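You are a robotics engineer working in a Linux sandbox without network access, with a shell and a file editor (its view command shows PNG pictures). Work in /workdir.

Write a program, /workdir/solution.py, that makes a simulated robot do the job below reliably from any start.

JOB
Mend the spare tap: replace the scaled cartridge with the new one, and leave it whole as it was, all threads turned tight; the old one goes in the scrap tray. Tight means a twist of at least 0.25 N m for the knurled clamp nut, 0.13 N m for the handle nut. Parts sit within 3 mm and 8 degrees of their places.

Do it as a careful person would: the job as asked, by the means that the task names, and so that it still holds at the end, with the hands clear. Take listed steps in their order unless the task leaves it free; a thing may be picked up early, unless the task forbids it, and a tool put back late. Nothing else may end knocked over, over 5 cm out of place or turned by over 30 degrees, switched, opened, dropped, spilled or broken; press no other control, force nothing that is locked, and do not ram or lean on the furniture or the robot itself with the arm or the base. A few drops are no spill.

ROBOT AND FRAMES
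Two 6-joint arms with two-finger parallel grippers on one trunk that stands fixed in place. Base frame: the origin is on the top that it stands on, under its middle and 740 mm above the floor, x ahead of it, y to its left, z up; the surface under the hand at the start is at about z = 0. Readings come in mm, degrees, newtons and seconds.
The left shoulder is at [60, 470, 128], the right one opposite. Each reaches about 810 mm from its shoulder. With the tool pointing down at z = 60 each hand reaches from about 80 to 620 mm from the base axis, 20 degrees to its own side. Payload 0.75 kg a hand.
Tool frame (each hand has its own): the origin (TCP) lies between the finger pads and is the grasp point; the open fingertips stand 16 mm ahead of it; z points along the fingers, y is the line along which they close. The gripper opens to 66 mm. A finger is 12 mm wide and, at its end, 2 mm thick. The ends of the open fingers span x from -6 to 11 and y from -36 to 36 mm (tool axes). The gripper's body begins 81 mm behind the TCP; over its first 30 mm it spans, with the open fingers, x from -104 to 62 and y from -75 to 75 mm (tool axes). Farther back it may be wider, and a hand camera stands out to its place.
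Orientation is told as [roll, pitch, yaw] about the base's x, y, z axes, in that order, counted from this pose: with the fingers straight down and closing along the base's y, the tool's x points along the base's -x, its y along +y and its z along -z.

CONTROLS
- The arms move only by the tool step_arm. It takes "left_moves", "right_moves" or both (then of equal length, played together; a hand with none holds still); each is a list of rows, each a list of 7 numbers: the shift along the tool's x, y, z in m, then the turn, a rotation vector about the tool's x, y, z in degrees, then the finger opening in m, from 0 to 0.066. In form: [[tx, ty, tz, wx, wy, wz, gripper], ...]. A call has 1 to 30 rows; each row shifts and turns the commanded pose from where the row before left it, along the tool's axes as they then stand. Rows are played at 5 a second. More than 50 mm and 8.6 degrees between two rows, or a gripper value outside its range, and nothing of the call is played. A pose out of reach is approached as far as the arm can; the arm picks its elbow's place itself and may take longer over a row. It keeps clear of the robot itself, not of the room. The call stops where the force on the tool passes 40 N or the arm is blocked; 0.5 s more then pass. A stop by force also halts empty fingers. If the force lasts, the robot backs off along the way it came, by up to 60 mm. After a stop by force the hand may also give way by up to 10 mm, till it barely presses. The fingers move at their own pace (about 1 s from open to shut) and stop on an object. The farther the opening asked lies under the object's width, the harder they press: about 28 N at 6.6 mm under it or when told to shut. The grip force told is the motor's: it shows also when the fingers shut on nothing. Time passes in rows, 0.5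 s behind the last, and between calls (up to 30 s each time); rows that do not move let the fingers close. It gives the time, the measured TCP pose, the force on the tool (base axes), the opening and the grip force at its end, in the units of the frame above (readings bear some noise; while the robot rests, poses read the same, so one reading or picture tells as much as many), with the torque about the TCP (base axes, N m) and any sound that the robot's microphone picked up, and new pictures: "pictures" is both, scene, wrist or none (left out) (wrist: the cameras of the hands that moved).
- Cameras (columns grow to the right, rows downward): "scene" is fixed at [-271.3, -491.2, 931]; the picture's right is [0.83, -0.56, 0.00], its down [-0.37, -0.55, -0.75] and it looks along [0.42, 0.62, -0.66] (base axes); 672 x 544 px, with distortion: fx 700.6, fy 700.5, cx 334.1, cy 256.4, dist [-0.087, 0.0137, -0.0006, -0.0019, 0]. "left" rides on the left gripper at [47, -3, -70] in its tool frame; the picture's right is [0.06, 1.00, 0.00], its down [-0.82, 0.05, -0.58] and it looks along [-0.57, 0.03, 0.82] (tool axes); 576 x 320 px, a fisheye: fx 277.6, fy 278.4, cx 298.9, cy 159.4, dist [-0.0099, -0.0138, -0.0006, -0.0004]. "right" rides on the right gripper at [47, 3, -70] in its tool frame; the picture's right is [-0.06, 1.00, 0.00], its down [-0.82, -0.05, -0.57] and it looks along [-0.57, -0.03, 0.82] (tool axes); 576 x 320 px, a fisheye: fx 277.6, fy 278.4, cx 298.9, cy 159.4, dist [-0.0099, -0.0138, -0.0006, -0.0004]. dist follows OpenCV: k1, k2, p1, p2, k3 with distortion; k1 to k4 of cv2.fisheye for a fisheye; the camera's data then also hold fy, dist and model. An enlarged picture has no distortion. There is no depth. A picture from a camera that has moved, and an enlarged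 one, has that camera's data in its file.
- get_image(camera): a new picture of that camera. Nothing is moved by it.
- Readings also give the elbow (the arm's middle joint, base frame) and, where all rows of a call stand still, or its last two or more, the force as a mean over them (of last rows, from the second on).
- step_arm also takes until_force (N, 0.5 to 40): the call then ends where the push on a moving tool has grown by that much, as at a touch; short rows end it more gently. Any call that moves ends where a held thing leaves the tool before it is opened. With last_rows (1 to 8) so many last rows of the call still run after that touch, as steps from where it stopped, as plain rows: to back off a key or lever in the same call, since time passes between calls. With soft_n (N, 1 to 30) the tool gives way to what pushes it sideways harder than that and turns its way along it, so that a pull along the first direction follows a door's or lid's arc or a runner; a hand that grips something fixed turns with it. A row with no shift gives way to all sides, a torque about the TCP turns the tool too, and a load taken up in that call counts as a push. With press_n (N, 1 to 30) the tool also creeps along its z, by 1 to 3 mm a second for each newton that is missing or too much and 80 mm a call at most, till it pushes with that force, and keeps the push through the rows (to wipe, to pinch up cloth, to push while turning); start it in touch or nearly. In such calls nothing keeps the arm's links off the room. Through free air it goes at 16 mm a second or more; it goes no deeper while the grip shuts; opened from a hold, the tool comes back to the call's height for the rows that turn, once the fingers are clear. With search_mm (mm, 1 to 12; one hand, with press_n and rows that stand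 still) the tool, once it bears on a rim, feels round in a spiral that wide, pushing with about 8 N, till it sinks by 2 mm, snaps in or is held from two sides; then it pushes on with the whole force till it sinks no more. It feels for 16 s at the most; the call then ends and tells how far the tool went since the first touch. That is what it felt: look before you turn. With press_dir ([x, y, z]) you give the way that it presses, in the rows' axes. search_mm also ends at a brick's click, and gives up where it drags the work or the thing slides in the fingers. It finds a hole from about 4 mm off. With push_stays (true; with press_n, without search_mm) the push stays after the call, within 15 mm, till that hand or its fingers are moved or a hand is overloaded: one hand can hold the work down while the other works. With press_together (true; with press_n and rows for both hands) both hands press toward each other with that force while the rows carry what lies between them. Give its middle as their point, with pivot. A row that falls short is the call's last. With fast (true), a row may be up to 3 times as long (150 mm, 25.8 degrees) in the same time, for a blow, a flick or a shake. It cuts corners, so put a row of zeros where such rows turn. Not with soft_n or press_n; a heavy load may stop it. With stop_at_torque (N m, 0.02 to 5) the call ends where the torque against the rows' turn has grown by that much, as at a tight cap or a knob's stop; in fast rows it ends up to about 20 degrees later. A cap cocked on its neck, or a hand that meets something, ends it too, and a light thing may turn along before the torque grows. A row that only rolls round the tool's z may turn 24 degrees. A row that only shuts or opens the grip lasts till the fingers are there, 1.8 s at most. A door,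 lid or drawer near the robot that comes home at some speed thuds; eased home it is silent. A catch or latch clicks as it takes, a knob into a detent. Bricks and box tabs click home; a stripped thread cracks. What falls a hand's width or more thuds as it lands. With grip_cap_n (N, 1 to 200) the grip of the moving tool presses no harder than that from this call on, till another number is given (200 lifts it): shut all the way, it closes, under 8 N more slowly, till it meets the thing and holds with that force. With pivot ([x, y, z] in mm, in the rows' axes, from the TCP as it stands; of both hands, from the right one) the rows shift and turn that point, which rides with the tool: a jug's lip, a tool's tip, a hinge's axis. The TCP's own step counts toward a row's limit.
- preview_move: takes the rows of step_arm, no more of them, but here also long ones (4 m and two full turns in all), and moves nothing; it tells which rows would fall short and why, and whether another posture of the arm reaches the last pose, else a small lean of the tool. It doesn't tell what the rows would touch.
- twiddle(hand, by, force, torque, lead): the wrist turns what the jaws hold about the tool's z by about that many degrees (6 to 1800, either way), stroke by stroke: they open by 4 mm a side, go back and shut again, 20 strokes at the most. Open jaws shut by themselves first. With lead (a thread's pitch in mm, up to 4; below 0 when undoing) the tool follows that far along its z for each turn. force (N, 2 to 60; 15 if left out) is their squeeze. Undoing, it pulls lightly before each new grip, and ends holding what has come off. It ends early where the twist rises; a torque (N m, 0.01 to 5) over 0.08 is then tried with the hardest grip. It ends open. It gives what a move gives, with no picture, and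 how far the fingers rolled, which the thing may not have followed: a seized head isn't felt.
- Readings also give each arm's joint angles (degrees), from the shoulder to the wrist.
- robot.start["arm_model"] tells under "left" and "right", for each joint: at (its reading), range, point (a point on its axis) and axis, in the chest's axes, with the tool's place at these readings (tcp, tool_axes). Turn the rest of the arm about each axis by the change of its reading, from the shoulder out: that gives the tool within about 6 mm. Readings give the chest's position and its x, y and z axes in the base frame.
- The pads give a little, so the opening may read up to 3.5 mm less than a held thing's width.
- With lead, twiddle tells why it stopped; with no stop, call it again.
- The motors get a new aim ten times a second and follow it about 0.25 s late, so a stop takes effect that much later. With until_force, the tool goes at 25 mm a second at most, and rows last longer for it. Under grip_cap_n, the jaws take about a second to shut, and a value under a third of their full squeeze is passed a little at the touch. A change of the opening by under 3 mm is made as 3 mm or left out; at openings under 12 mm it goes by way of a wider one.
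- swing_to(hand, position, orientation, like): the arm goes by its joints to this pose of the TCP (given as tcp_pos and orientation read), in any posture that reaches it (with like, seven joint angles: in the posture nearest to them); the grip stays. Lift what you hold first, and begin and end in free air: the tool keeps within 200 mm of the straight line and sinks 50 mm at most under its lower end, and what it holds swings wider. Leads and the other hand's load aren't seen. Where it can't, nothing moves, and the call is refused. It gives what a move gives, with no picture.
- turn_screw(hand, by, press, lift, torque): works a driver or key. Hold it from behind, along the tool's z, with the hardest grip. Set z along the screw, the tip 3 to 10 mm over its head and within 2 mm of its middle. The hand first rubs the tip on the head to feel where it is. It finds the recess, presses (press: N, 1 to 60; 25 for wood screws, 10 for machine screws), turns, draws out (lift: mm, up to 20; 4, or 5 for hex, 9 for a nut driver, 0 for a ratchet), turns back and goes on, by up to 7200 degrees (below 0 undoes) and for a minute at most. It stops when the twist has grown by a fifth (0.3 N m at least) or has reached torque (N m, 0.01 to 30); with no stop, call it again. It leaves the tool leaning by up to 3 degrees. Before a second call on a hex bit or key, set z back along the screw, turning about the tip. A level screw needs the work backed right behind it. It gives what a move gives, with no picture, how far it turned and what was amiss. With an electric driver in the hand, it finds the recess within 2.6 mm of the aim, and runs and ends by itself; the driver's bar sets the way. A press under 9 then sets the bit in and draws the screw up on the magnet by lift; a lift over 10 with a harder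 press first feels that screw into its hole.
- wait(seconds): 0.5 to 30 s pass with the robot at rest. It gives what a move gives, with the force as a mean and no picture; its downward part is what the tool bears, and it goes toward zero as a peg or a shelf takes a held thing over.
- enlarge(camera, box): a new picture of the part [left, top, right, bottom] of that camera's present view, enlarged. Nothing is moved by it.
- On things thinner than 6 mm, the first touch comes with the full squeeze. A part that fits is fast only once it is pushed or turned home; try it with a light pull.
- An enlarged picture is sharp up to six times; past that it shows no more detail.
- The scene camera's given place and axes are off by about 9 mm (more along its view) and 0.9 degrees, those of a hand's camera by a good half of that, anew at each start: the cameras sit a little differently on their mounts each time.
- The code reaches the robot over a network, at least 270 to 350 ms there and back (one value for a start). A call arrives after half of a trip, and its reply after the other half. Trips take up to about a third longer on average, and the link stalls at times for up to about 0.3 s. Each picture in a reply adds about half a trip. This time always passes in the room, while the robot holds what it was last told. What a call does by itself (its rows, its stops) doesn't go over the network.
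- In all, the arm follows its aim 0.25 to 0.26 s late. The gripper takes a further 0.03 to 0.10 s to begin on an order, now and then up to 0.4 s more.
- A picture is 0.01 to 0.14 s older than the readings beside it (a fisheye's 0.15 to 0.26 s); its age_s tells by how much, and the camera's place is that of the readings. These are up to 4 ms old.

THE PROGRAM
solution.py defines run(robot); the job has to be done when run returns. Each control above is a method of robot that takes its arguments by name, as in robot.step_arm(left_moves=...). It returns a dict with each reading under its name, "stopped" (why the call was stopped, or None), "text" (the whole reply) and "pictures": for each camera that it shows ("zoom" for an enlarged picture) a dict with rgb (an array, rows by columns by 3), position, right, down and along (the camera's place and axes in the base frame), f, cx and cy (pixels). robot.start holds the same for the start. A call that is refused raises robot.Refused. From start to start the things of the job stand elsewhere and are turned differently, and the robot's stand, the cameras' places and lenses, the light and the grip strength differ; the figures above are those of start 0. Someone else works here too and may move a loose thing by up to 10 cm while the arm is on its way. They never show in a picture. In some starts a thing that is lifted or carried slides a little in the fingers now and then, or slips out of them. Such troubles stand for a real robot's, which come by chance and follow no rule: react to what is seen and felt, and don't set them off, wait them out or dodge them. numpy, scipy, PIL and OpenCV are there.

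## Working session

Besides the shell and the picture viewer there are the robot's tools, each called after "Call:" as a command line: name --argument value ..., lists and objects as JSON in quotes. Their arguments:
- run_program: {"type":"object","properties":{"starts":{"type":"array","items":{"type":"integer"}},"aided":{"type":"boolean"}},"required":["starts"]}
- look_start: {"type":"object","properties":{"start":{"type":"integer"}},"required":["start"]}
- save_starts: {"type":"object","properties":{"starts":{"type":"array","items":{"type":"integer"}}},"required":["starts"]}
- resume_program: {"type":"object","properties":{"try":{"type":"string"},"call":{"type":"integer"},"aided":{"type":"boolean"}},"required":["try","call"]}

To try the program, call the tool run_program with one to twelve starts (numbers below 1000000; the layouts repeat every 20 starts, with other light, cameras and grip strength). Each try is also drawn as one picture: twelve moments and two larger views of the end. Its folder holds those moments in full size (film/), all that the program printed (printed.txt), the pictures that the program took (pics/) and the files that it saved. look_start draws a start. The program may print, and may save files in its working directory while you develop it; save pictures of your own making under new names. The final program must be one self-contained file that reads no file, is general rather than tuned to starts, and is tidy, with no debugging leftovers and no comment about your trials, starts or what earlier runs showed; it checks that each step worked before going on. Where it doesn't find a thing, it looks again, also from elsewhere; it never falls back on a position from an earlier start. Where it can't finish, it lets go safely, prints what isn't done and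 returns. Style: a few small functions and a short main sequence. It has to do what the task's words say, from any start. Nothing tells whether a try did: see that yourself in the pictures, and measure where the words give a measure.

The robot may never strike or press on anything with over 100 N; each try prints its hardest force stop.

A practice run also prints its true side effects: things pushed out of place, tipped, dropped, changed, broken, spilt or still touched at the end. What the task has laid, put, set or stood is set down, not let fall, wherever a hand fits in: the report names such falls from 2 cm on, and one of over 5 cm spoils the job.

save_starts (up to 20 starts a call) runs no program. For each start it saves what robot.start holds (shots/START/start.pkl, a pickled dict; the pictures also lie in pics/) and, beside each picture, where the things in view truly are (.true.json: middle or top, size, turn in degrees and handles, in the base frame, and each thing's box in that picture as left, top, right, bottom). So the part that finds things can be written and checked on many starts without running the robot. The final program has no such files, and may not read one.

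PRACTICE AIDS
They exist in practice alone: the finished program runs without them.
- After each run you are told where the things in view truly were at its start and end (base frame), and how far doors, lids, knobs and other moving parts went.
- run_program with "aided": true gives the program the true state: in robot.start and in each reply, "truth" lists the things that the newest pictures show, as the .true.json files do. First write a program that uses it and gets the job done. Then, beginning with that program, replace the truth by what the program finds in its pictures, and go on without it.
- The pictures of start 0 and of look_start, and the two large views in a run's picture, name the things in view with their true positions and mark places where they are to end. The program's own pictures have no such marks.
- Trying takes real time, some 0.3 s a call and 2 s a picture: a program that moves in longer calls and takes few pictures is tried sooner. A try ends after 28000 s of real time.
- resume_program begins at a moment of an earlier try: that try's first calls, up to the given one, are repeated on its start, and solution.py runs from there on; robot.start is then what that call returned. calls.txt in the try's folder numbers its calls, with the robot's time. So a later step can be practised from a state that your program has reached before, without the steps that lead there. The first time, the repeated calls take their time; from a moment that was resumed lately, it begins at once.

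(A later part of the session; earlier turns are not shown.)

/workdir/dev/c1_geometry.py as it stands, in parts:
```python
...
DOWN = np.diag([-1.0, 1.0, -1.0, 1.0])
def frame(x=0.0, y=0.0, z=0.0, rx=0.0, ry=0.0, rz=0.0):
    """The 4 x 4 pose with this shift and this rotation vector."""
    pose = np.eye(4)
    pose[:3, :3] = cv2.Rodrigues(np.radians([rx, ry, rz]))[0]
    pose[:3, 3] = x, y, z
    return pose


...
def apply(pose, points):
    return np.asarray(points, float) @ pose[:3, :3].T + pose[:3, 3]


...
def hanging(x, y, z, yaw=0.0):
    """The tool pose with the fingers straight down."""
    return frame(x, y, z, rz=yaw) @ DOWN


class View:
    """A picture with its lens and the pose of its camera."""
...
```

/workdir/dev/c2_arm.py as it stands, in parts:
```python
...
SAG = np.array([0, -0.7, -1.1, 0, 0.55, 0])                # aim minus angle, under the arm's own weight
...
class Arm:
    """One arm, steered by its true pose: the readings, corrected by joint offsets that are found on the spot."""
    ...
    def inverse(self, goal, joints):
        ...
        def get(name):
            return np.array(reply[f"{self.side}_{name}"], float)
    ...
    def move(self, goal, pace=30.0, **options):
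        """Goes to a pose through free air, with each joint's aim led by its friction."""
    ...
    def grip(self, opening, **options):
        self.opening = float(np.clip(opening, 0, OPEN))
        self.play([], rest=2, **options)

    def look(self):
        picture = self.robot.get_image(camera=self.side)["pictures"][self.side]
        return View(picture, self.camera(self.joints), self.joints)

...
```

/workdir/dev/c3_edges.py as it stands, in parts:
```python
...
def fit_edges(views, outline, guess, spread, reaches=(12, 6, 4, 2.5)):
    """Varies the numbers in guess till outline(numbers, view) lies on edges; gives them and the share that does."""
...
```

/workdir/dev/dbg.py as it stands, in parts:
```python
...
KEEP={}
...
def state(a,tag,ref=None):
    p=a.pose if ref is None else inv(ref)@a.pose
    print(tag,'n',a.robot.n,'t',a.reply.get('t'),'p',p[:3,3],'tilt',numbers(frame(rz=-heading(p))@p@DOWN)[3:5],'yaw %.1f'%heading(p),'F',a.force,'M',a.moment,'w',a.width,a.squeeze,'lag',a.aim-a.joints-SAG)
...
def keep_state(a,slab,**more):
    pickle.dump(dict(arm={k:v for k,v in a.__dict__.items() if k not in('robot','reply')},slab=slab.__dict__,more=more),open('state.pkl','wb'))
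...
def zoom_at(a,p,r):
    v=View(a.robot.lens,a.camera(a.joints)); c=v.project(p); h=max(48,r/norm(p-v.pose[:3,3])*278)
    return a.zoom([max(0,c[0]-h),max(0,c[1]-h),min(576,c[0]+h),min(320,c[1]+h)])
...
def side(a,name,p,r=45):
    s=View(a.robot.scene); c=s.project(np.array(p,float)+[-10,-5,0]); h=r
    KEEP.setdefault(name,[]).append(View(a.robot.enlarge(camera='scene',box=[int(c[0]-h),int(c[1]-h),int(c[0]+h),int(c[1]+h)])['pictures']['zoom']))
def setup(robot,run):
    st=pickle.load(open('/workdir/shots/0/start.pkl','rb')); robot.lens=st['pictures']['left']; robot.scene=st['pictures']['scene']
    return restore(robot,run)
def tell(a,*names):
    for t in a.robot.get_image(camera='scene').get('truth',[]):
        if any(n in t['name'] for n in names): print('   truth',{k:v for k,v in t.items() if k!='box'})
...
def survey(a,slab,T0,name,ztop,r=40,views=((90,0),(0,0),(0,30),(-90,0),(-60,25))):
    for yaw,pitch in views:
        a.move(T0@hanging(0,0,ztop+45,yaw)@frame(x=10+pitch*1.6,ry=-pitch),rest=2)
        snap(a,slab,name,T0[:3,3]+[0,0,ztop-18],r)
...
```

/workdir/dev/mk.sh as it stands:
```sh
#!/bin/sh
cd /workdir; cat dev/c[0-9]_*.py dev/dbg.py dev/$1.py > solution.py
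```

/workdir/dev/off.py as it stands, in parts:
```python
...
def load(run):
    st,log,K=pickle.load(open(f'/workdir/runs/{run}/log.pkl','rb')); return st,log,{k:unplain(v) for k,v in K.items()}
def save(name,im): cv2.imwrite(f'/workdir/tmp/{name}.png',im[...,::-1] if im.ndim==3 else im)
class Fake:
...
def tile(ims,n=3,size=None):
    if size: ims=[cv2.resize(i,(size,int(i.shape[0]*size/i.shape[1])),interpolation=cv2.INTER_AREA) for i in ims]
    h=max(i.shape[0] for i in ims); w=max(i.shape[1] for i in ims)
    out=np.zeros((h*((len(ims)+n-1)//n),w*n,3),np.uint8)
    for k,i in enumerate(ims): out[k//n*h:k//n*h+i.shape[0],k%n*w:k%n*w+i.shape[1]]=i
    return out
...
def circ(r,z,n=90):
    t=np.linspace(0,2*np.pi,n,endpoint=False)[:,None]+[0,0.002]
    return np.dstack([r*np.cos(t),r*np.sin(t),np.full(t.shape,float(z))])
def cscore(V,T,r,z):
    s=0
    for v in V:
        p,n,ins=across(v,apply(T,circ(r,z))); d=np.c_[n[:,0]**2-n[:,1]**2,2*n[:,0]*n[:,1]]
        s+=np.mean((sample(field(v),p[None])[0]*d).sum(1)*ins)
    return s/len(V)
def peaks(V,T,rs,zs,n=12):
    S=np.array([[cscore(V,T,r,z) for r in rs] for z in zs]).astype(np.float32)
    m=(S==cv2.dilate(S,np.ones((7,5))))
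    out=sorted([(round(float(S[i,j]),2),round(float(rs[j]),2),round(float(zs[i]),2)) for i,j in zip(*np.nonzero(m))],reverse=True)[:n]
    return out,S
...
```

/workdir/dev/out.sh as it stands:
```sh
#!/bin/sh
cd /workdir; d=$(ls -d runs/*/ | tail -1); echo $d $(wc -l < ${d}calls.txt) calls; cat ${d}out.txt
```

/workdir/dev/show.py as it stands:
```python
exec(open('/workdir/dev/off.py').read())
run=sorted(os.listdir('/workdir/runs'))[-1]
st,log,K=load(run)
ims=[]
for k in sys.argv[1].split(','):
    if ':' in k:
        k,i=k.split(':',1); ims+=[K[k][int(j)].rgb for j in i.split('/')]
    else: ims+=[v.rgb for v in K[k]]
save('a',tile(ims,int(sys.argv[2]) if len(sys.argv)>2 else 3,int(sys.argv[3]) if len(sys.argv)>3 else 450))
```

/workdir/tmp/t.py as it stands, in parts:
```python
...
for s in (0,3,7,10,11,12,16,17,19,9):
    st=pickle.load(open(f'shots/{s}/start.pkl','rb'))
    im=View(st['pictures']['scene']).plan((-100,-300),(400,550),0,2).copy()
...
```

View /workdir/tmp/a.png

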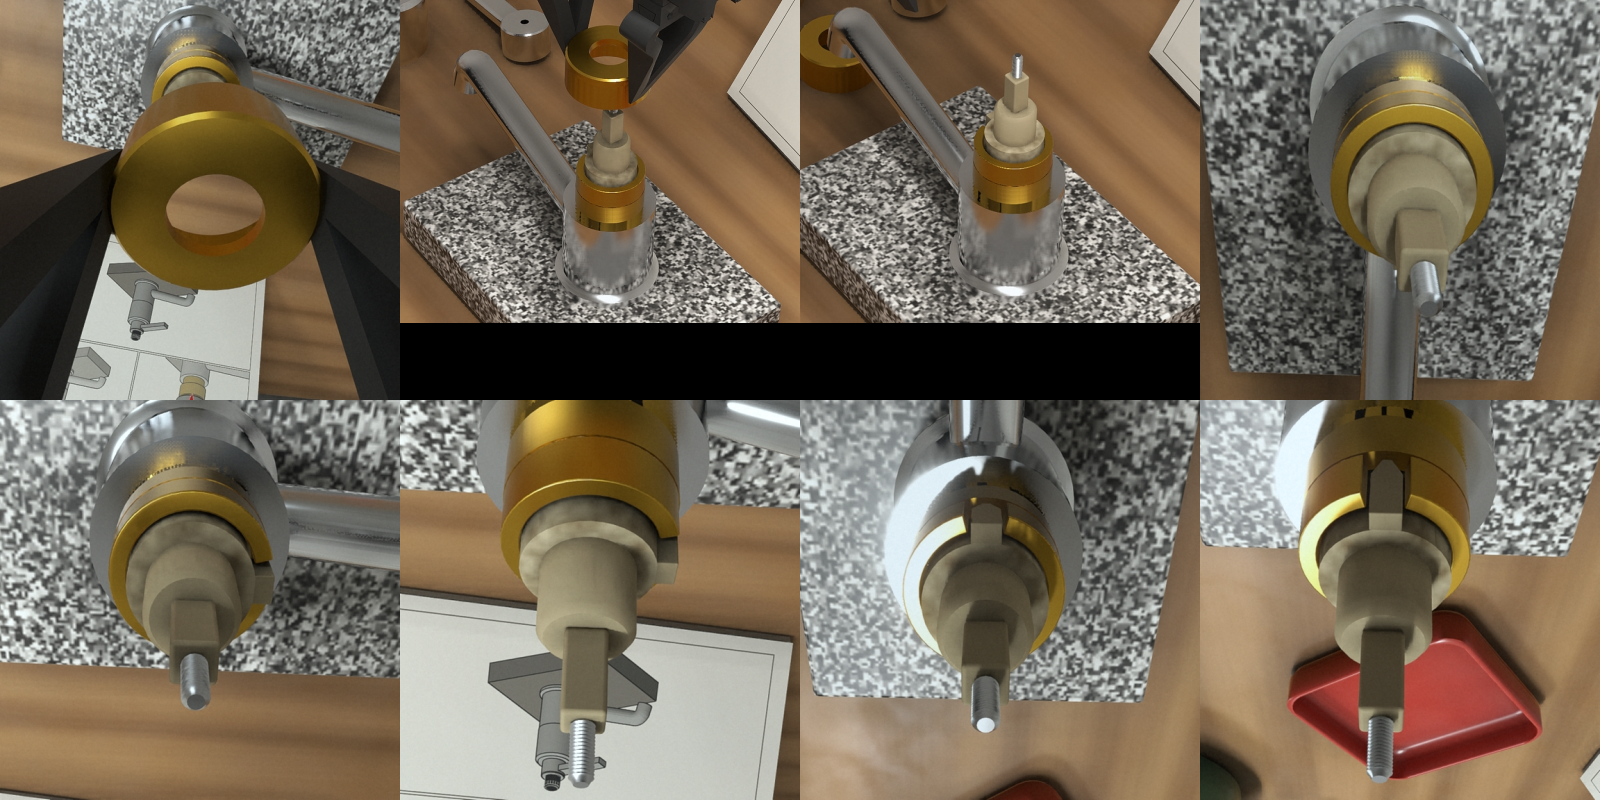

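```bash
cd /workdir; cat > tmp/p.py <<'E'
exec(open('/workdir/dev/off.py').read())
import json
st=pickle.load(open('shots/0/start.pkl','rb'))
a=Arm(Fake(st),'left'); print(a.limits.T, a.points, a.tool[:3,3],a.home)
for lean_ in (0,10,20,30,45):
    out=[]
    for z in (20,50,100,150,200,250,300):
        j=a.joints.copy(); r=300
        try:
            while True:
                j=a.inverse(frame(60+r,470,z,ry=-lean_)@DOWN,j); r+=5
                if (j<a.limits[:,0]+2).any() or (j>a.limits[:,1]-2).any(): break
        except Trouble: pass
        out.append(r-10)
    print(lean_,out)
for s in range(20):
    T={}
    for f in glob.glob(f'shots/{s}/pics/*.true.json'):
        d=json.load(open(f))
        for t in (d if isinstance(d,list) else d.get('things',[])): T[t['name']]=t
    def g(n):
        t=T.get(n); 
        if t is None: return None
        return np.array(t.get('centre',t.get('top')))[:2]
    c,tr,tap,lf=g('new cartridge'),g('scrap'),g('dome cover'),g('leaflet')
    f=lambda p:'%5.0f %5.0f L%4.0f R%4.0f'%(*p,norm(p-[60,470]),norm(p-[60,-470])) if p is not None else 'none'
    print(s,'tap',tap,'cart',f(c),T.get('new cartridge',{}).get('yaw'),'tray',f(tr),T.get('scrap',{}).get('yaw'))
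E
python3 tmp/p.py
```

```text
[[-175. -104.    2. -175. -105. -175.]
 [ 175.   70.  178.  175.  126.  175.]] [[ 60.1 470.   80. ]
 [ 60.1 470.  128. ]
 [ 41.7 470.5 433.3]
 [237.7 465.2 472.8]
 [335.7 462.5 492.5]
 [334.2 462.8 387.8]] [332.9 463.  292.8] [  1.55 -14.67  93.29  -0.11 102.22   1.54]
0 [590, 585, 575, 555, 535, 505, 470]
10 [625, 620, 610, 590, 570, 545, 510]
20 [660, 655, 645, 630, 610, 580, 550]
30 [695, 690, 680, 665, 645, 620, 590]
45 [740, 735, 730, 715, 700, 680, 650]
0 tap [270. 202.] cart    69    69 L 401 R 539 -1.0 tray   287   -13 L 534 R 510 125.0
1 tap [270. 152.] cart   110    24 L 449 R 497 -101.0 tray   343   -82 L 620 R 480 -56.0
2 tap [320. 202.] cart   136    37 L 440 R 513 -163.0 tray   327   -46 L 581 R 501 -112.0
3 tap [270. 152.] cart   224   -13 L 510 R 486 -42.0 tray   361   -62 L 611 R 507 -88.0
4 tap [270. 152.] cart   154    23 L 457 R 502 -43.0 tray   299   -78 L 598 R 459 133.0
5 tap [270. 202.] cart   170    42 L 442 R 524 70.0 tray   314    -1 L 535 R 533 -40.0
6 tap [270. 152.] cart   128   -53 L 527 R 423 131.0 tray   338   -22 L 565 R 527 -85.0
7 tap [320. 152.] cart   264   -24 L 534 R 490 81.0 tray   428   -22 L 614 R 580 -104.0
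8 tap [270. 202.] cart   340    70 L 488 R 608 -11.0 tray   304   -42 L 567 R 493 -96.0
9 tap [320. 202.] cart   312    60 L 481 R 587 -24.0 tray   331   -80 L 613 R 475 -99.0
10 tap [320. 202.] cart   228    84 L 421 R 579 -152.0 tray   367     1 L 561 R 562 32.0
11 tap [320. 152.] cart   317  -165 L 685 R 399 -58.0 tray   377    -1 L 568 R 566 -89.0
12 tap [270. 152.] cart   116   133 L 342 R 606 31.0 tray   285   -81 L 595 R 449 127.0
13 tap [270. 152.] cart   165    -1 L 483 R 481 175.0 tray   292  -111 L 626 R 427 130.0
14 tap [270. 202.] cart   148    34 L 445 R 512 169.0 tray   285     8 L 514 R 528 -88.0
15 tap [270. 152.] cart   171    22 L 462 R 504 54.0 tray   310   -29 L 558 R 507 -117.0
16 tap [270. 202.] cart   135    90 L 387 R 565 161.0 tray   259    28 L 485 R 536 177.0
17 tap [270. 152.] cart   244    -3 L 508 R 502 26.0 tray   345   -19 L 566 R 534 -100.0
18 tap [270. 152.] cart   101    46 L 426 R 518 108.0 tray   323   -38 L 572 R 506 -68.0
19 tap [270. 152.] cart   100    96 L 376 R 567 -179.0 tray   276   -46 L 559 R 476 -80.0
```

```bash
cd /workdir
cat > dev/e13.py <<'E'
def main(robot):
    a,slab,more=setup(robot,'016_start0'); T0=more['T']; a.opening=0; a.aim=a.joints+SAG
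    a.move(hanging(280,80,215,0)); a.move(hanging(295,-5,110,0),rest=2); KEEP['T']=[a.look()]
    a.move(hanging(295,-5,66,0),pace=10)
    for z in np.arange(62,45,-1.5):
        a.move(hanging(295,-5,z,0),pace=4); state(a,'down')
        if a.force[2]>9: break
    p=a.pose; a.grip(40); a.move(frame(z=60)@p,pace=8); tell(a,'scaled')
    a.move(hanging(280,80,215,0)); a.grip(66)
    survey(a,slab,T0,'B',120,views=((90,0),(0,0),(0,30),(-90,0),(-90,25),(90,-25))); side(a,'S',T0[:3,3]+[0,0,110],48)
    a.move(hanging(200,150,220,-60))
    for x,y,z,yaw in ((95,105,150,-90),(100,80,150,-180),(95,100,150,-135),(95,100,150,45)):
        a.move(hanging(x,y,z,yaw),rest=2); state(a,'look'); KEEP.setdefault('N',[]).append(zoom_at(a,np.array([74,72,40.]),50)); KEEP.setdefault('Nw',[]).append(a.look())
    keep_state(a,slab,T=T0)
E
sh dev/mk.sh e13
```

```text
(no output)
```

Call:
resume_program --try "017_start0" --call 647 --aided true

```text
start 0: the program ran to its end; ended at 1402 s after 51 calls; force stops 0; side effects: none; picture: runs/018_start0/film.png
truly, at the start (base frame, mm): new cartridge middle [69.0, 69.0, 41.0], turned -1.0 degrees; tap handle middle [270.0, 237.0, 154.0], turned -180.0 degrees; dome cover middle [270.0, 202.0, 117.0], turned 180.0 degrees; handle nut middle [270.0, 203.0, 174.0], turned -180.0 degrees; scrap top [287.0, -13.0, 4.0], turned 125.0 degrees; water filter base middle [270.0, -518.0, 34.0], turned -90.0 degrees; housing seal middle [405.0, -427.0, 19.0], turned -90.0 degrees; housing seal middle [405.0, -517.0, 19.0], turned -90.0 degrees; sediment cartridge middle [305.0, -282.0, 50.0], turned -90.0 degrees; seal rest middle [405.0, -517.0, 8.0], turned -90.0 degrees; carbon cartridge middle [205.0, -282.0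, 50.0], turned -90.0 degrees; mineral cartridge middle [405.0, -282.0, 50.0], turned -90.0 degrees; housing seal middle [405.0, -607.0, 19.0], turned -90.0 degrees; spare tap body middle [270.0, 243.0, 58.0], turned 180.0 degrees; leaflet middle [576.0, -517.0, 133.0], turned -90.0 degrees; flow knob middle [325.0, -203.0, 13.0], turned -90.0 degrees
truly, at the end (base frame, mm): new cartridge middle [69.0, 69.0, 41.0], turned -1.0 degrees; stop ring middle [134.0, 280.0, 5.0], turned 90.0 degrees; tap handle middle [373.0, 467.0, 9.0], turned 177.0 degrees; knurled clamp nut middle [298.0, 412.0, 11.0], turned -33.0 degrees; dome cover middle [296.0, 495.0, 25.0], turned 180.0 degrees; handle nut middle [226.0, 450.0, 9.0], turned -57.0 degrees; scaled cartridge middle [284.0, -9.0, 45.0], turned -179.0 degrees; scrap top [288.0, -14.0, 4.0], turned 125.0 degrees; spare tap body middle [266.0, 242.0, 58.0], turned -180.0 degrees; small plastic tub middle [105.0, -137.0, 32.0], turned -85.0 degrees; scrap tray middle [288.0, -14.0, 11.0], turned 125.0 degrees; water filter base middle [270.0, -518.0, 34.0], turned -90.0 degrees; housing seal middle [405.0, -427.0, 19.0], turned -90.0 degrees; housing seal middle [405.0, -517.0, 19.0], turned -90.0 degrees; sediment cartridge middle [305.0, -282.0, 50.0], turned -90.0 degrees; seal rest middle [405.0, -517.0, 8.0], turned -90.0 degrees
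```

```bash
cd /workdir; sh dev/out.sh; rm -f tmp/a.png; python3 dev/show.py S,B,N,T,Nw:0 4 400
```

```text
runs/018_start0/ 698 calls
down n 6 t 1317.9 p [295.18  -5.44  59.97] tilt [0.34 0.17] yaw 0.2 F [ 2.5 -4.6  2.3] M [0.12 0.13 0.04] w 19.7 28.0 lag [-0.12 -0.36  0.3  -0.08 -0.1  -0.04]
down n 7 t 1319.2 p [295.55  -4.73  56.21] tilt [ 0.24 -0.02] yaw 0.0 F [ 3.4 -6.5  1.6] M [0.16 0.12 0.02] w 19.7 28.1 lag [-0.1  -0.36  0.16  0.05  0.1  -0.15]
down n 8 t 1320.5 p [294.66  -4.11  56.27] tilt [0.35 0.27] yaw 0.0 F [ 3.1 -8.4  0.2] M [0.15 0.05 0.02] w 19.7 28.5 lag [-0.06 -0.36  0.11 -0.01 -0.02 -0.11]
down n 9 t 1321.8 p [294.74  -4.61  54.59] tilt [0.14 0.18] yaw 0.0 F [  5.5 -10.5   0. ] M [0.08 0.1  0.01] w 19.7 28.1 lag [ 0.12 -0.36  0.12 -0.08  0.09 -0.08]
down n 10 t 1323.1 p [294.74  -4.51  54.69] tilt [0.14 0.18] yaw 0.0 F [ 3.3 -5.7 -1.9] M [0.09 0.15 0.01] w 19.7 28.0 lag [ 0.12 -0.36  0.06 -0.08 -0.1  -0.04]
down n 11 t 1324.4 p [295.13  -5.22  54.53] tilt [-0.16 -0.01] yaw 0.0 F [  5.3 -10.4   1.8] M [ 0.16  0.13 -0.01] w 19.7 28.0 lag [ 0.12 -0.3   0.19 -0.08  0.1  -0.02]
down n 12 t 1325.7 p [295.13  -5.33  54.45] tilt [-0.16 -0.11] yaw 0.0 F [ 1.7 -3.1  3.1] M [-0.01 -0.02 -0.01] w 19.7 27.9 lag [ 0.11  0.36  0.19 -0.05  0.1  -0.05]
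down n 13 t 1327.0 p [295.12  -5.53  54.37] tilt [-0.27 -0.21] yaw 0.0 F [ 4.  -6.9  8.9] M [0.34 0.19 0.04] w 19.7 28.0 lag [ 0.07  0.36  0.3   0.02 -0.09 -0.11]
down n 14 t 1328.6 p [295.31  -6.04  54.59] tilt [-0.47 -0.3 ] yaw 0.0 F [ 2.8 -3.7 10.9] M [ 0.28  0.21 -0.03] w 19.7 27.9 lag [ 0.02  0.36  0.3   0.08 -0.08 -0.15]
   truth {'name': 'scaled cartridge', 'centre': [284.0, -9.0, 45.0], 'size': [30.0, 34.0, 81.0], 'yaw': -179.0, 'tilt': 0, 'foot_top_z': [4.0, 85.0]}
  locate B 396 [-1.48 -4.25 -0.33  0.04 -0.03  0.34]
  locate B 329 [-3.85  1.06 -0.09  0.03 -0.05  0.33]
  locate B 192 [-2.76  2.51  2.59  0.03 -0.14  0.29]
  locate B 276 [ 1.25  4.27 -0.54  0.03  0.06  0.35]
  locate B 194 [ 0.85  5.36 -1.46  0.18 -0.18  0.37]
  locate B 479 [-0.79 -5.34 -1.58 -0.14  0.2   0.38]
look n 40 t 1384.7 p [ 97.58 103.52 150.82] tilt [-0.13 -0.35] yaw -89.8 F [-0.1 -0.5  3. ] M [0.12 0.04 0.01] w 65.5 0.0 lag [ 0.12  0.3   0.3  -0.08  0.06  0.15]
look n 43 t 1389.8 p [ 97.46  79.02 149.28] tilt [-0.35  0.19] yaw 179.5 F [-1.   6.6 -1.6] M [-0.09 -0.09 -0.02] w 65.5 0.0 lag [-0.12 -0.01  0.06  0.08 -0.1  -0.15]
look n 46 t 1393.7 p [ 95.33  98.16 147.87] tilt [-0.03 -0.06] yaw -135.1 F [ 1.1 -8.4  1.8] M [ 0.17 -0.07 -0.05] w 65.5 0.1 lag [-0.06 -0.36  0.3   0.01  0.1   0.15]
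look n 49 t 1401.2 p [ 93.51 100.82 150.27] tilt [ 0.13 -0.03] yaw 45.0 F [ 1.2 -4.  -1.7] M [-0.05  0.06  0.  ] w 65.5 0.1 lag [-0.07 -0.25  0.21 -0.05 -0.04  0.01]
```

View /workdir/tmp/a.png

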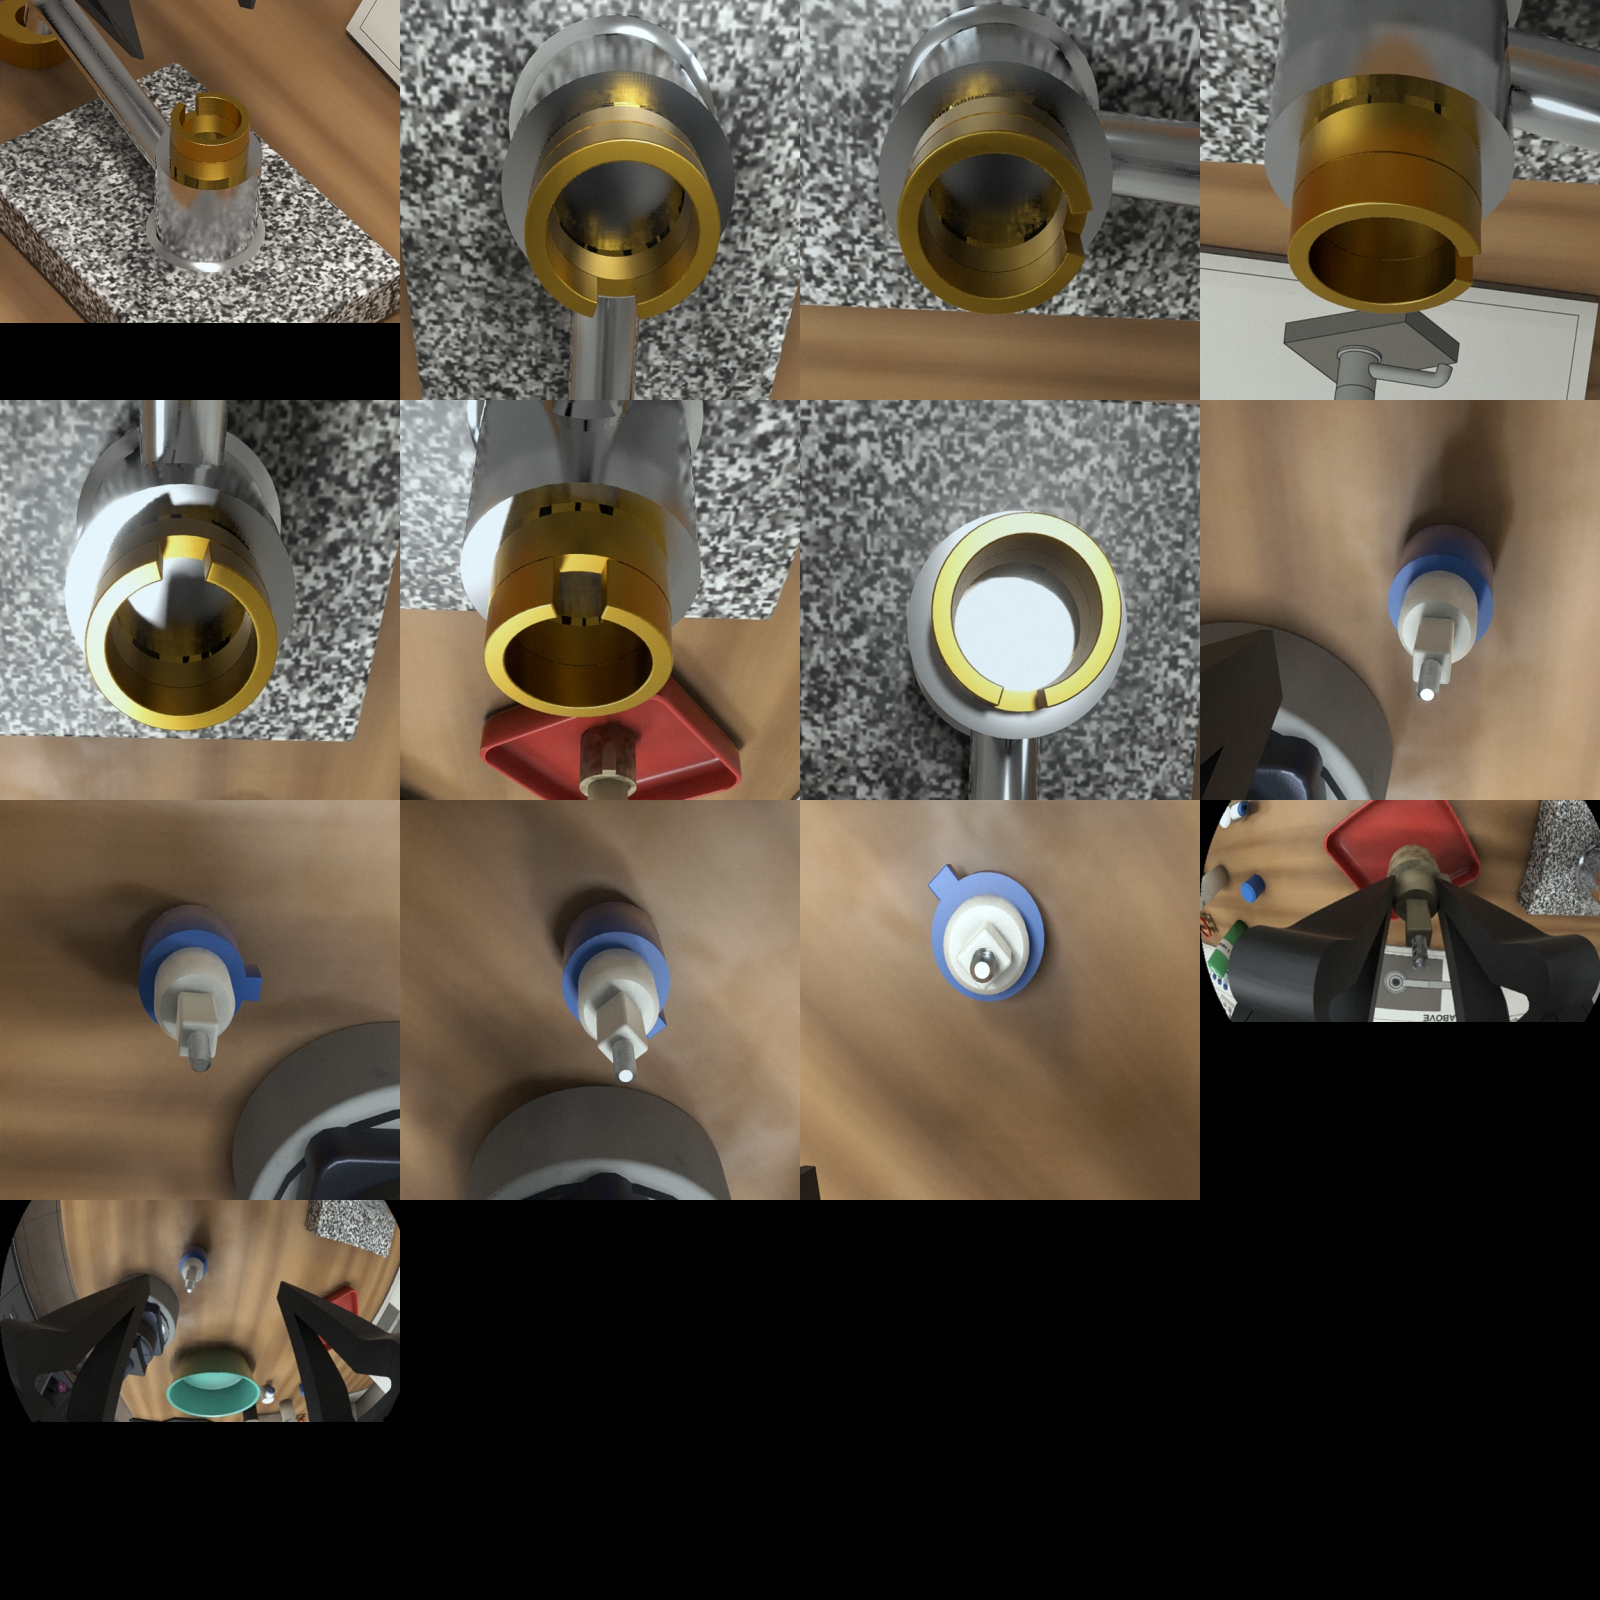

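```bash
cd /workdir
cat > tmp/p.py <<'E'
exec(open('/workdir/dev/off.py').read())
T=frame(280.17,208.29,0)
def refine(V,T,circles,free=(0,1)):
    g=np.r_[0,0,np.ravel(circles)]
    def out(v,_): return apply(T@frame(v[0],v[1]),np.concatenate([circ(r,z,120) for r,z in v[2:].reshape(-1,2)]))
    f,s=fit_edges(V,out,g,[2,2]+[1]*(len(g)-2),reaches=(6,4,2.5,2.5)); print(f[:2],f[2:].reshape(-1,2).tolist().__repr__() if 0 else np.round(f[2:].reshape(-1,2),2).tolist(),round(s,2)); return T@frame(*f[:2])
st,log,K=load('018_start0')
V=[K['B'][i] for i in (0,1,3,5)]
print(peaks(V,T,np.arange(10,30,0.25),np.arange(85,130,0.5),10)[0])
refine(V,T,[(15.7,119),(20,119)])
V=K['N']
best=max((cscore(V,frame(x,y,0),15,31),x,y) for x in np.arange(66,82,0.7) for y in np.arange(64,80,0.7)); print(best)
Tn=frame(*best[1:],0)
print(peaks(V,Tn,np.arange(2,18,0.25),np.arange(-2,85,0.5),12)[0])
refine(V,Tn,[(15,31),(10.7,46),(15,0)])
st,log,K=load('015_start0'); V=[K['B'][i] for i in (0,1,3)]
print(peaks(V,T,np.arange(8,30,0.25),np.arange(100,145,0.5),10)[0])
refine(V,T,[(23.75,126.3),(22.7,127.3),(11.3,127.3)])
st,log,K=load('013_start0'); V=[K['B'][i] for i in (0,1,3)]
refine(V,T,[(23.75,126.3),(17,137.5),(11.5,137.5),(9,140.5)])
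st,log,K=load('012_start0'); V=[K['B'][i] for i in (0,1,3)]
refine(V,T,[(23.75,143),(11.75,143),(27.25,139.5),(9,140.5)])
V=[K['A'][i] for i in (0,1,3)]
print(peaks(V,T,np.arange(2,20,0.25),np.arange(140,176,0.5),10)[0])
st,log,K=load('016_start0'); V=[K['B'][i] for i in (0,1,3)]
print(peaks(V,T,np.arange(8,30,0.25),np.arange(100,145,0.5),10)[0])
E
python3 tmp/p.py
```

```text
[(0.8, 15.5, 116.5), (0.75, 19.5, 116.5), (0.46, 20.25, 107.0), (0.46, 15.5, 104.5), (0.45, 26.75, 92.0), (0.43, 14.75, 94.0), (0.41, 19.5, 103.5), (0.4, 16.0, 91.0), (0.37, 20.5, 95.0), (0.36, 18.5, 99.0)]
[ 0.06 -0.08] [[15.51, 117.55], [19.99, 118.48]] 0.44
(np.float64(0.5373591461618265), np.float64(80.70000000000006), np.float64(72.40000000000003))
[(0.54, 15.0, 31.0), (0.46, 11.25, 33.5), (0.45, 9.5, 50.0), (0.42, 13.25, 39.5), (0.38, 10.75, 47.0), (0.36, 2.0, 82.5), (0.35, 15.5, 6.0), (0.33, 5.0, 46.5), (0.33, 3.0, 80.0), (0.29, 11.5, 55.0), (0.28, 4.25, 71.0), (0.28, 2.25, 68.0)]
[0.37 0.09] [[14.89, 32.18], [10.78, 46.69], [14.78, 0.56]] 0.34
[(0.82, 23.75, 126.5), (0.6, 10.75, 129.0), (0.47, 10.75, 136.5), (0.38, 23.75, 107.0), (0.38, 23.25, 103.5), (0.37, 26.5, 120.5), (0.37, 9.25, 142.0), (0.3, 25.0, 133.0), (0.27, 14.75, 144.5), (0.26, 27.5, 100.0)]
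[ 0.1  -0.24] [[23.69, 126.94], [22.76, 128.21], [10.95, 127.72]] 0.62
[ 0.1  -0.17] [[23.71, 127.0], [16.86, 137.91], [11.65, 137.94], [8.91, 140.92]] 0.63
[ 0.13 -0.17] [[23.74, 143.62], [11.81, 143.64], [27.27, 140.12], [8.96, 141.05]] 0.68
[(0.7, 16.5, 165.0), (0.62, 15.5, 167.0), (0.51, 2.5, 166.0), (0.36, 2.0, 173.0), (0.32, 3.75, 169.0), (0.3, 19.75, 159.0), (0.23, 17.25, 143.5), (0.19, 9.0, 140.0), (0.18, 18.5, 172.0), (0.18, 15.5, 140.5)]
[(0.64, 19.5, 117.0), (0.56, 15.75, 120.5), (0.43, 20.75, 112.0), (0.41, 20.0, 107.0), (0.38, 12.5, 131.5), (0.35, 14.25, 112.0), (0.31, 12.25, 104.5), (0.3, 14.0, 128.0), (0.29, 10.0, 123.0), (0.28, 11.0, 133.5)]
```

```bash
cd /workdir; cat > tmp/p2.py <<'E'
exec(open('/workdir/dev/off.py').read())
T=frame(280.17,208.29,0)
st,log,K=load('012_start0')
def plan(v,c,z,half=30,step=0.12):
    n=int(2*half/step); im=v.plan(np.array(c)-half,(n,n),z,step)[::-1].copy()
    for k in range(-half,half+1,5):
        p=int((k+half)/step); 
        if p<n: im[p,::6]=(0,255,0) if k else (255,0,0); im[::6,p]=(0,255,0) if k else (255,0,0)
    return im
ims=[K['H'][0].rgb,K['H'][1].rgb,K['P'][0].rgb,K['P'][1].rgb,K['P'][2].rgb,K['P'][3].rgb,K['A'][0].rgb,K['A'][2].rgb]
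save('a',tile(ims,4,400))
E
python3 tmp/p2.py
```

```text
(no output)
```

View /workdir/tmp/a.png

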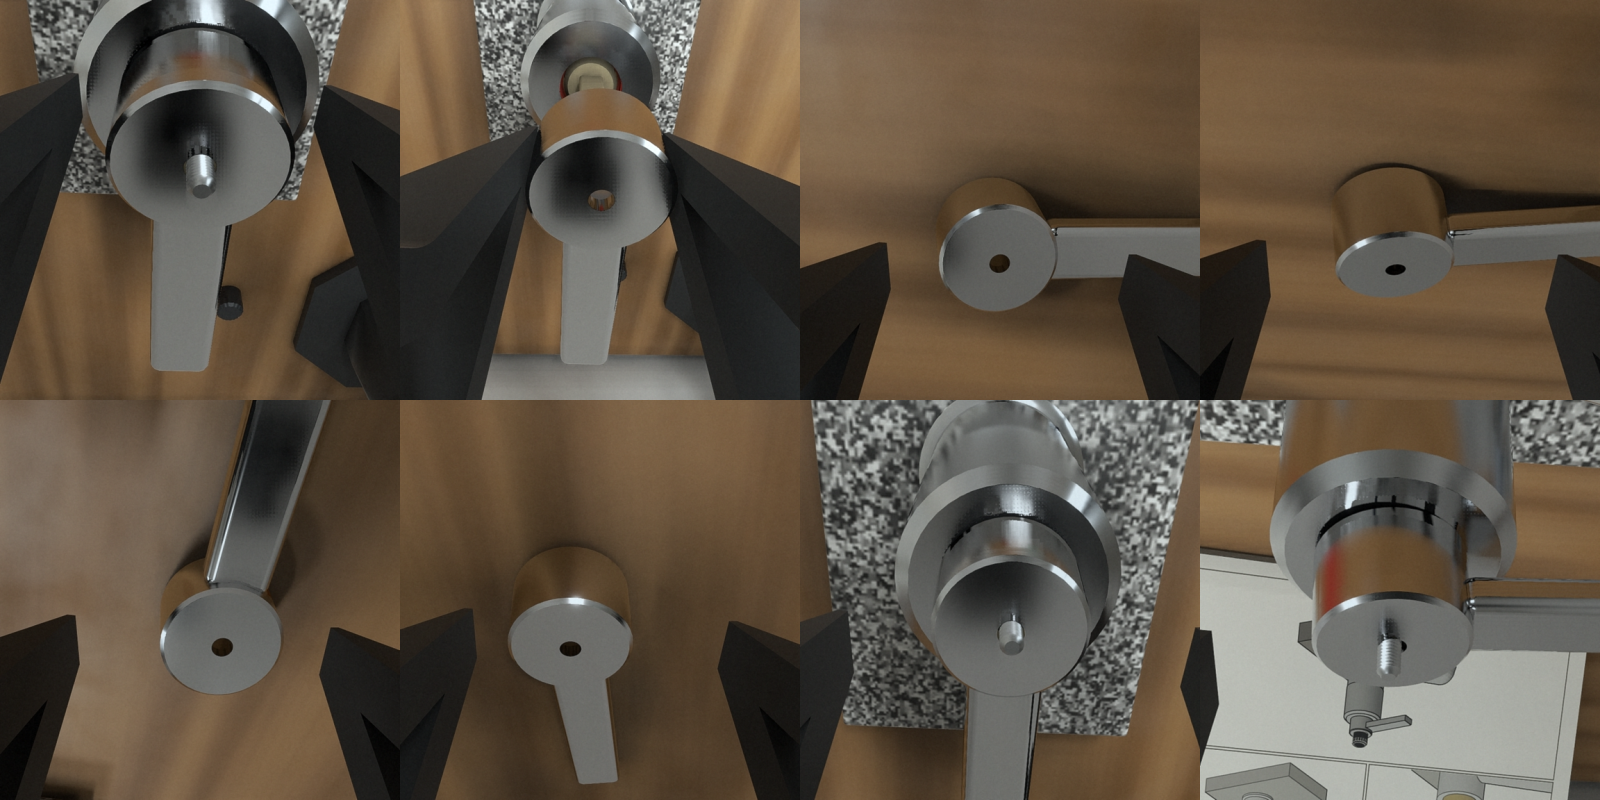

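```bash
cd /workdir; cat > tmp/p2.py <<'E'
exec(open('/workdir/dev/off.py').read())
T=frame(280.17,208.29,0)
def plan(v,c,z,half=25,n=500):
    step=2*half/n; im=v.plan(np.array(c)-half,(n,n),z,step)[::-1].copy()
    for k in range(-half,half+1,5):
        p=int((k+half)/step); 
        if p<n: im[p,::6]=(0,255,0) if k else (255,0,0); im[::6,p]=(0,255,0) if k else (255,0,0)
    return im
st,log,K=load('018_start0'); c=(81.07,72.49)
ims=[plan(K['N'][3],c,31.7),plan(K['N'][1],c,31.7),plan(K['N'][3],c,69.5,10),plan(K['B'][3],(280.2,208.2),117.3)]
st,log,K=load('017_start0'); ims.append(cv2.resize(K['S'][0].rgb[60:480,130:550],(500,500)))
st,log,K=load('007_start0'); print(K.keys(),[len(v) for v in K.values() if isinstance(v,list)])
st,log,K=load('012_start0'); ims.append(plan(K['H'][0],(280.2,250),163,50))
save('a',tile(ims,3))
E
python3 tmp/p2.py
```

```text
dict_keys(['cal', 'Z']) [9, 5]
```

View /workdir/tmp/a.png

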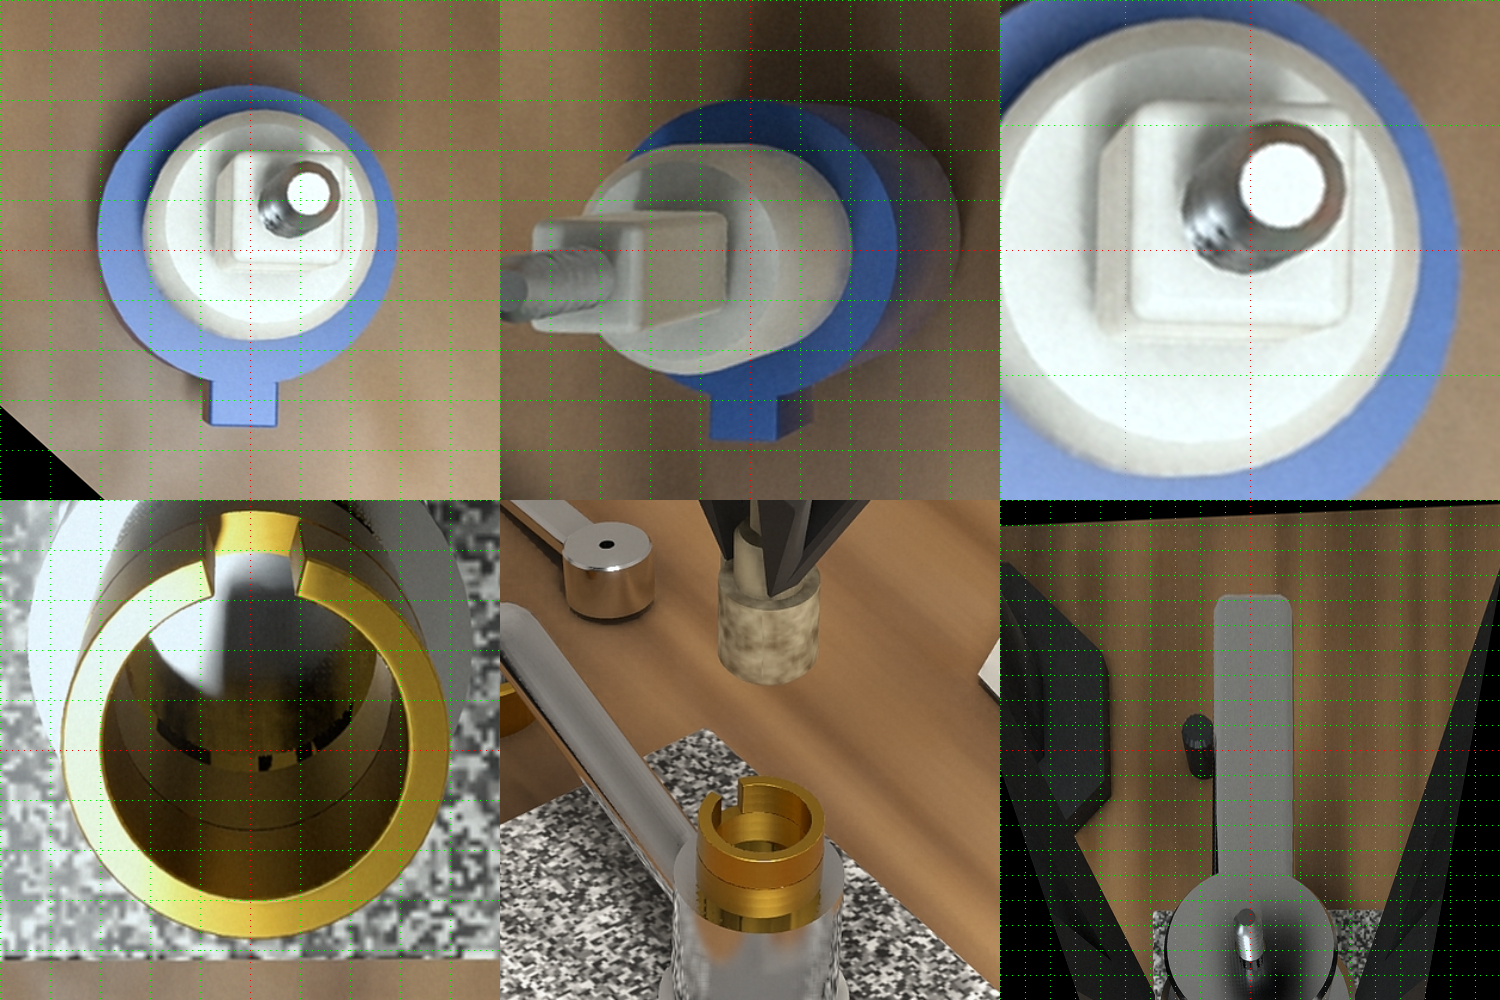

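```bash
cd /workdir
cat > tmp/p2.py <<'E'
exec(open('/workdir/dev/off.py').read())
import json
ims=[]
for s in (0,1,2,7,8,11,12,16):
    st=pickle.load(open(f'shots/{s}/start.pkl','rb'))
    T={}
    for f in glob.glob(f'shots/{s}/pics/*.true.json'):
        d=json.load(open(f))
        for t in (d if isinstance(d,list) else d.get('things',[])): T[t['name']]=t
    c=np.array(T['dome cover']['centre'][:2])
    v=View(st['pictures']['left']); n=400; step=2
    im=v.plan(c-[300,300],(n,n),0,step)[::-1].copy()
    for k in range(0,n,50): im[k,::4]=(0,255,0); im[::4,k]=(0,255,0)
    cv2.circle(im,(150,250),4,(255,0,0),-1); cv2.putText(im,str(s),(5,20),0,0.7,(255,255,0),2)
    ims.append(im); print(s,st['left_tcp_pos'],st['left_orientation'])
save('a',tile(ims,4))
E
python3 tmp/p2.py
```

```text
0 [332.8, 463.1, 292.7] [0.1, 0.8, 0.1]
1 [313.1, 278.1, 326.8] [0.5, 0.5, 0.0]
2 [272.0, 373.1, 293.3] [0.4, 0.6, 0.0]
7 [314.8, 275.7, 333.5] [0.5, 0.6, -0.1]
8 [321.8, 385.0, 343.4] [0.3, 0.6, 0.0]
11 [327.2, 260.0, 292.2] [0.5, 0.7, -0.1]
12 [302.2, 362.0, 328.4] [0.4, 0.7, 0.0]
16 [302.5, 362.6, 326.1] [0.4, 0.6, 0.0]
```

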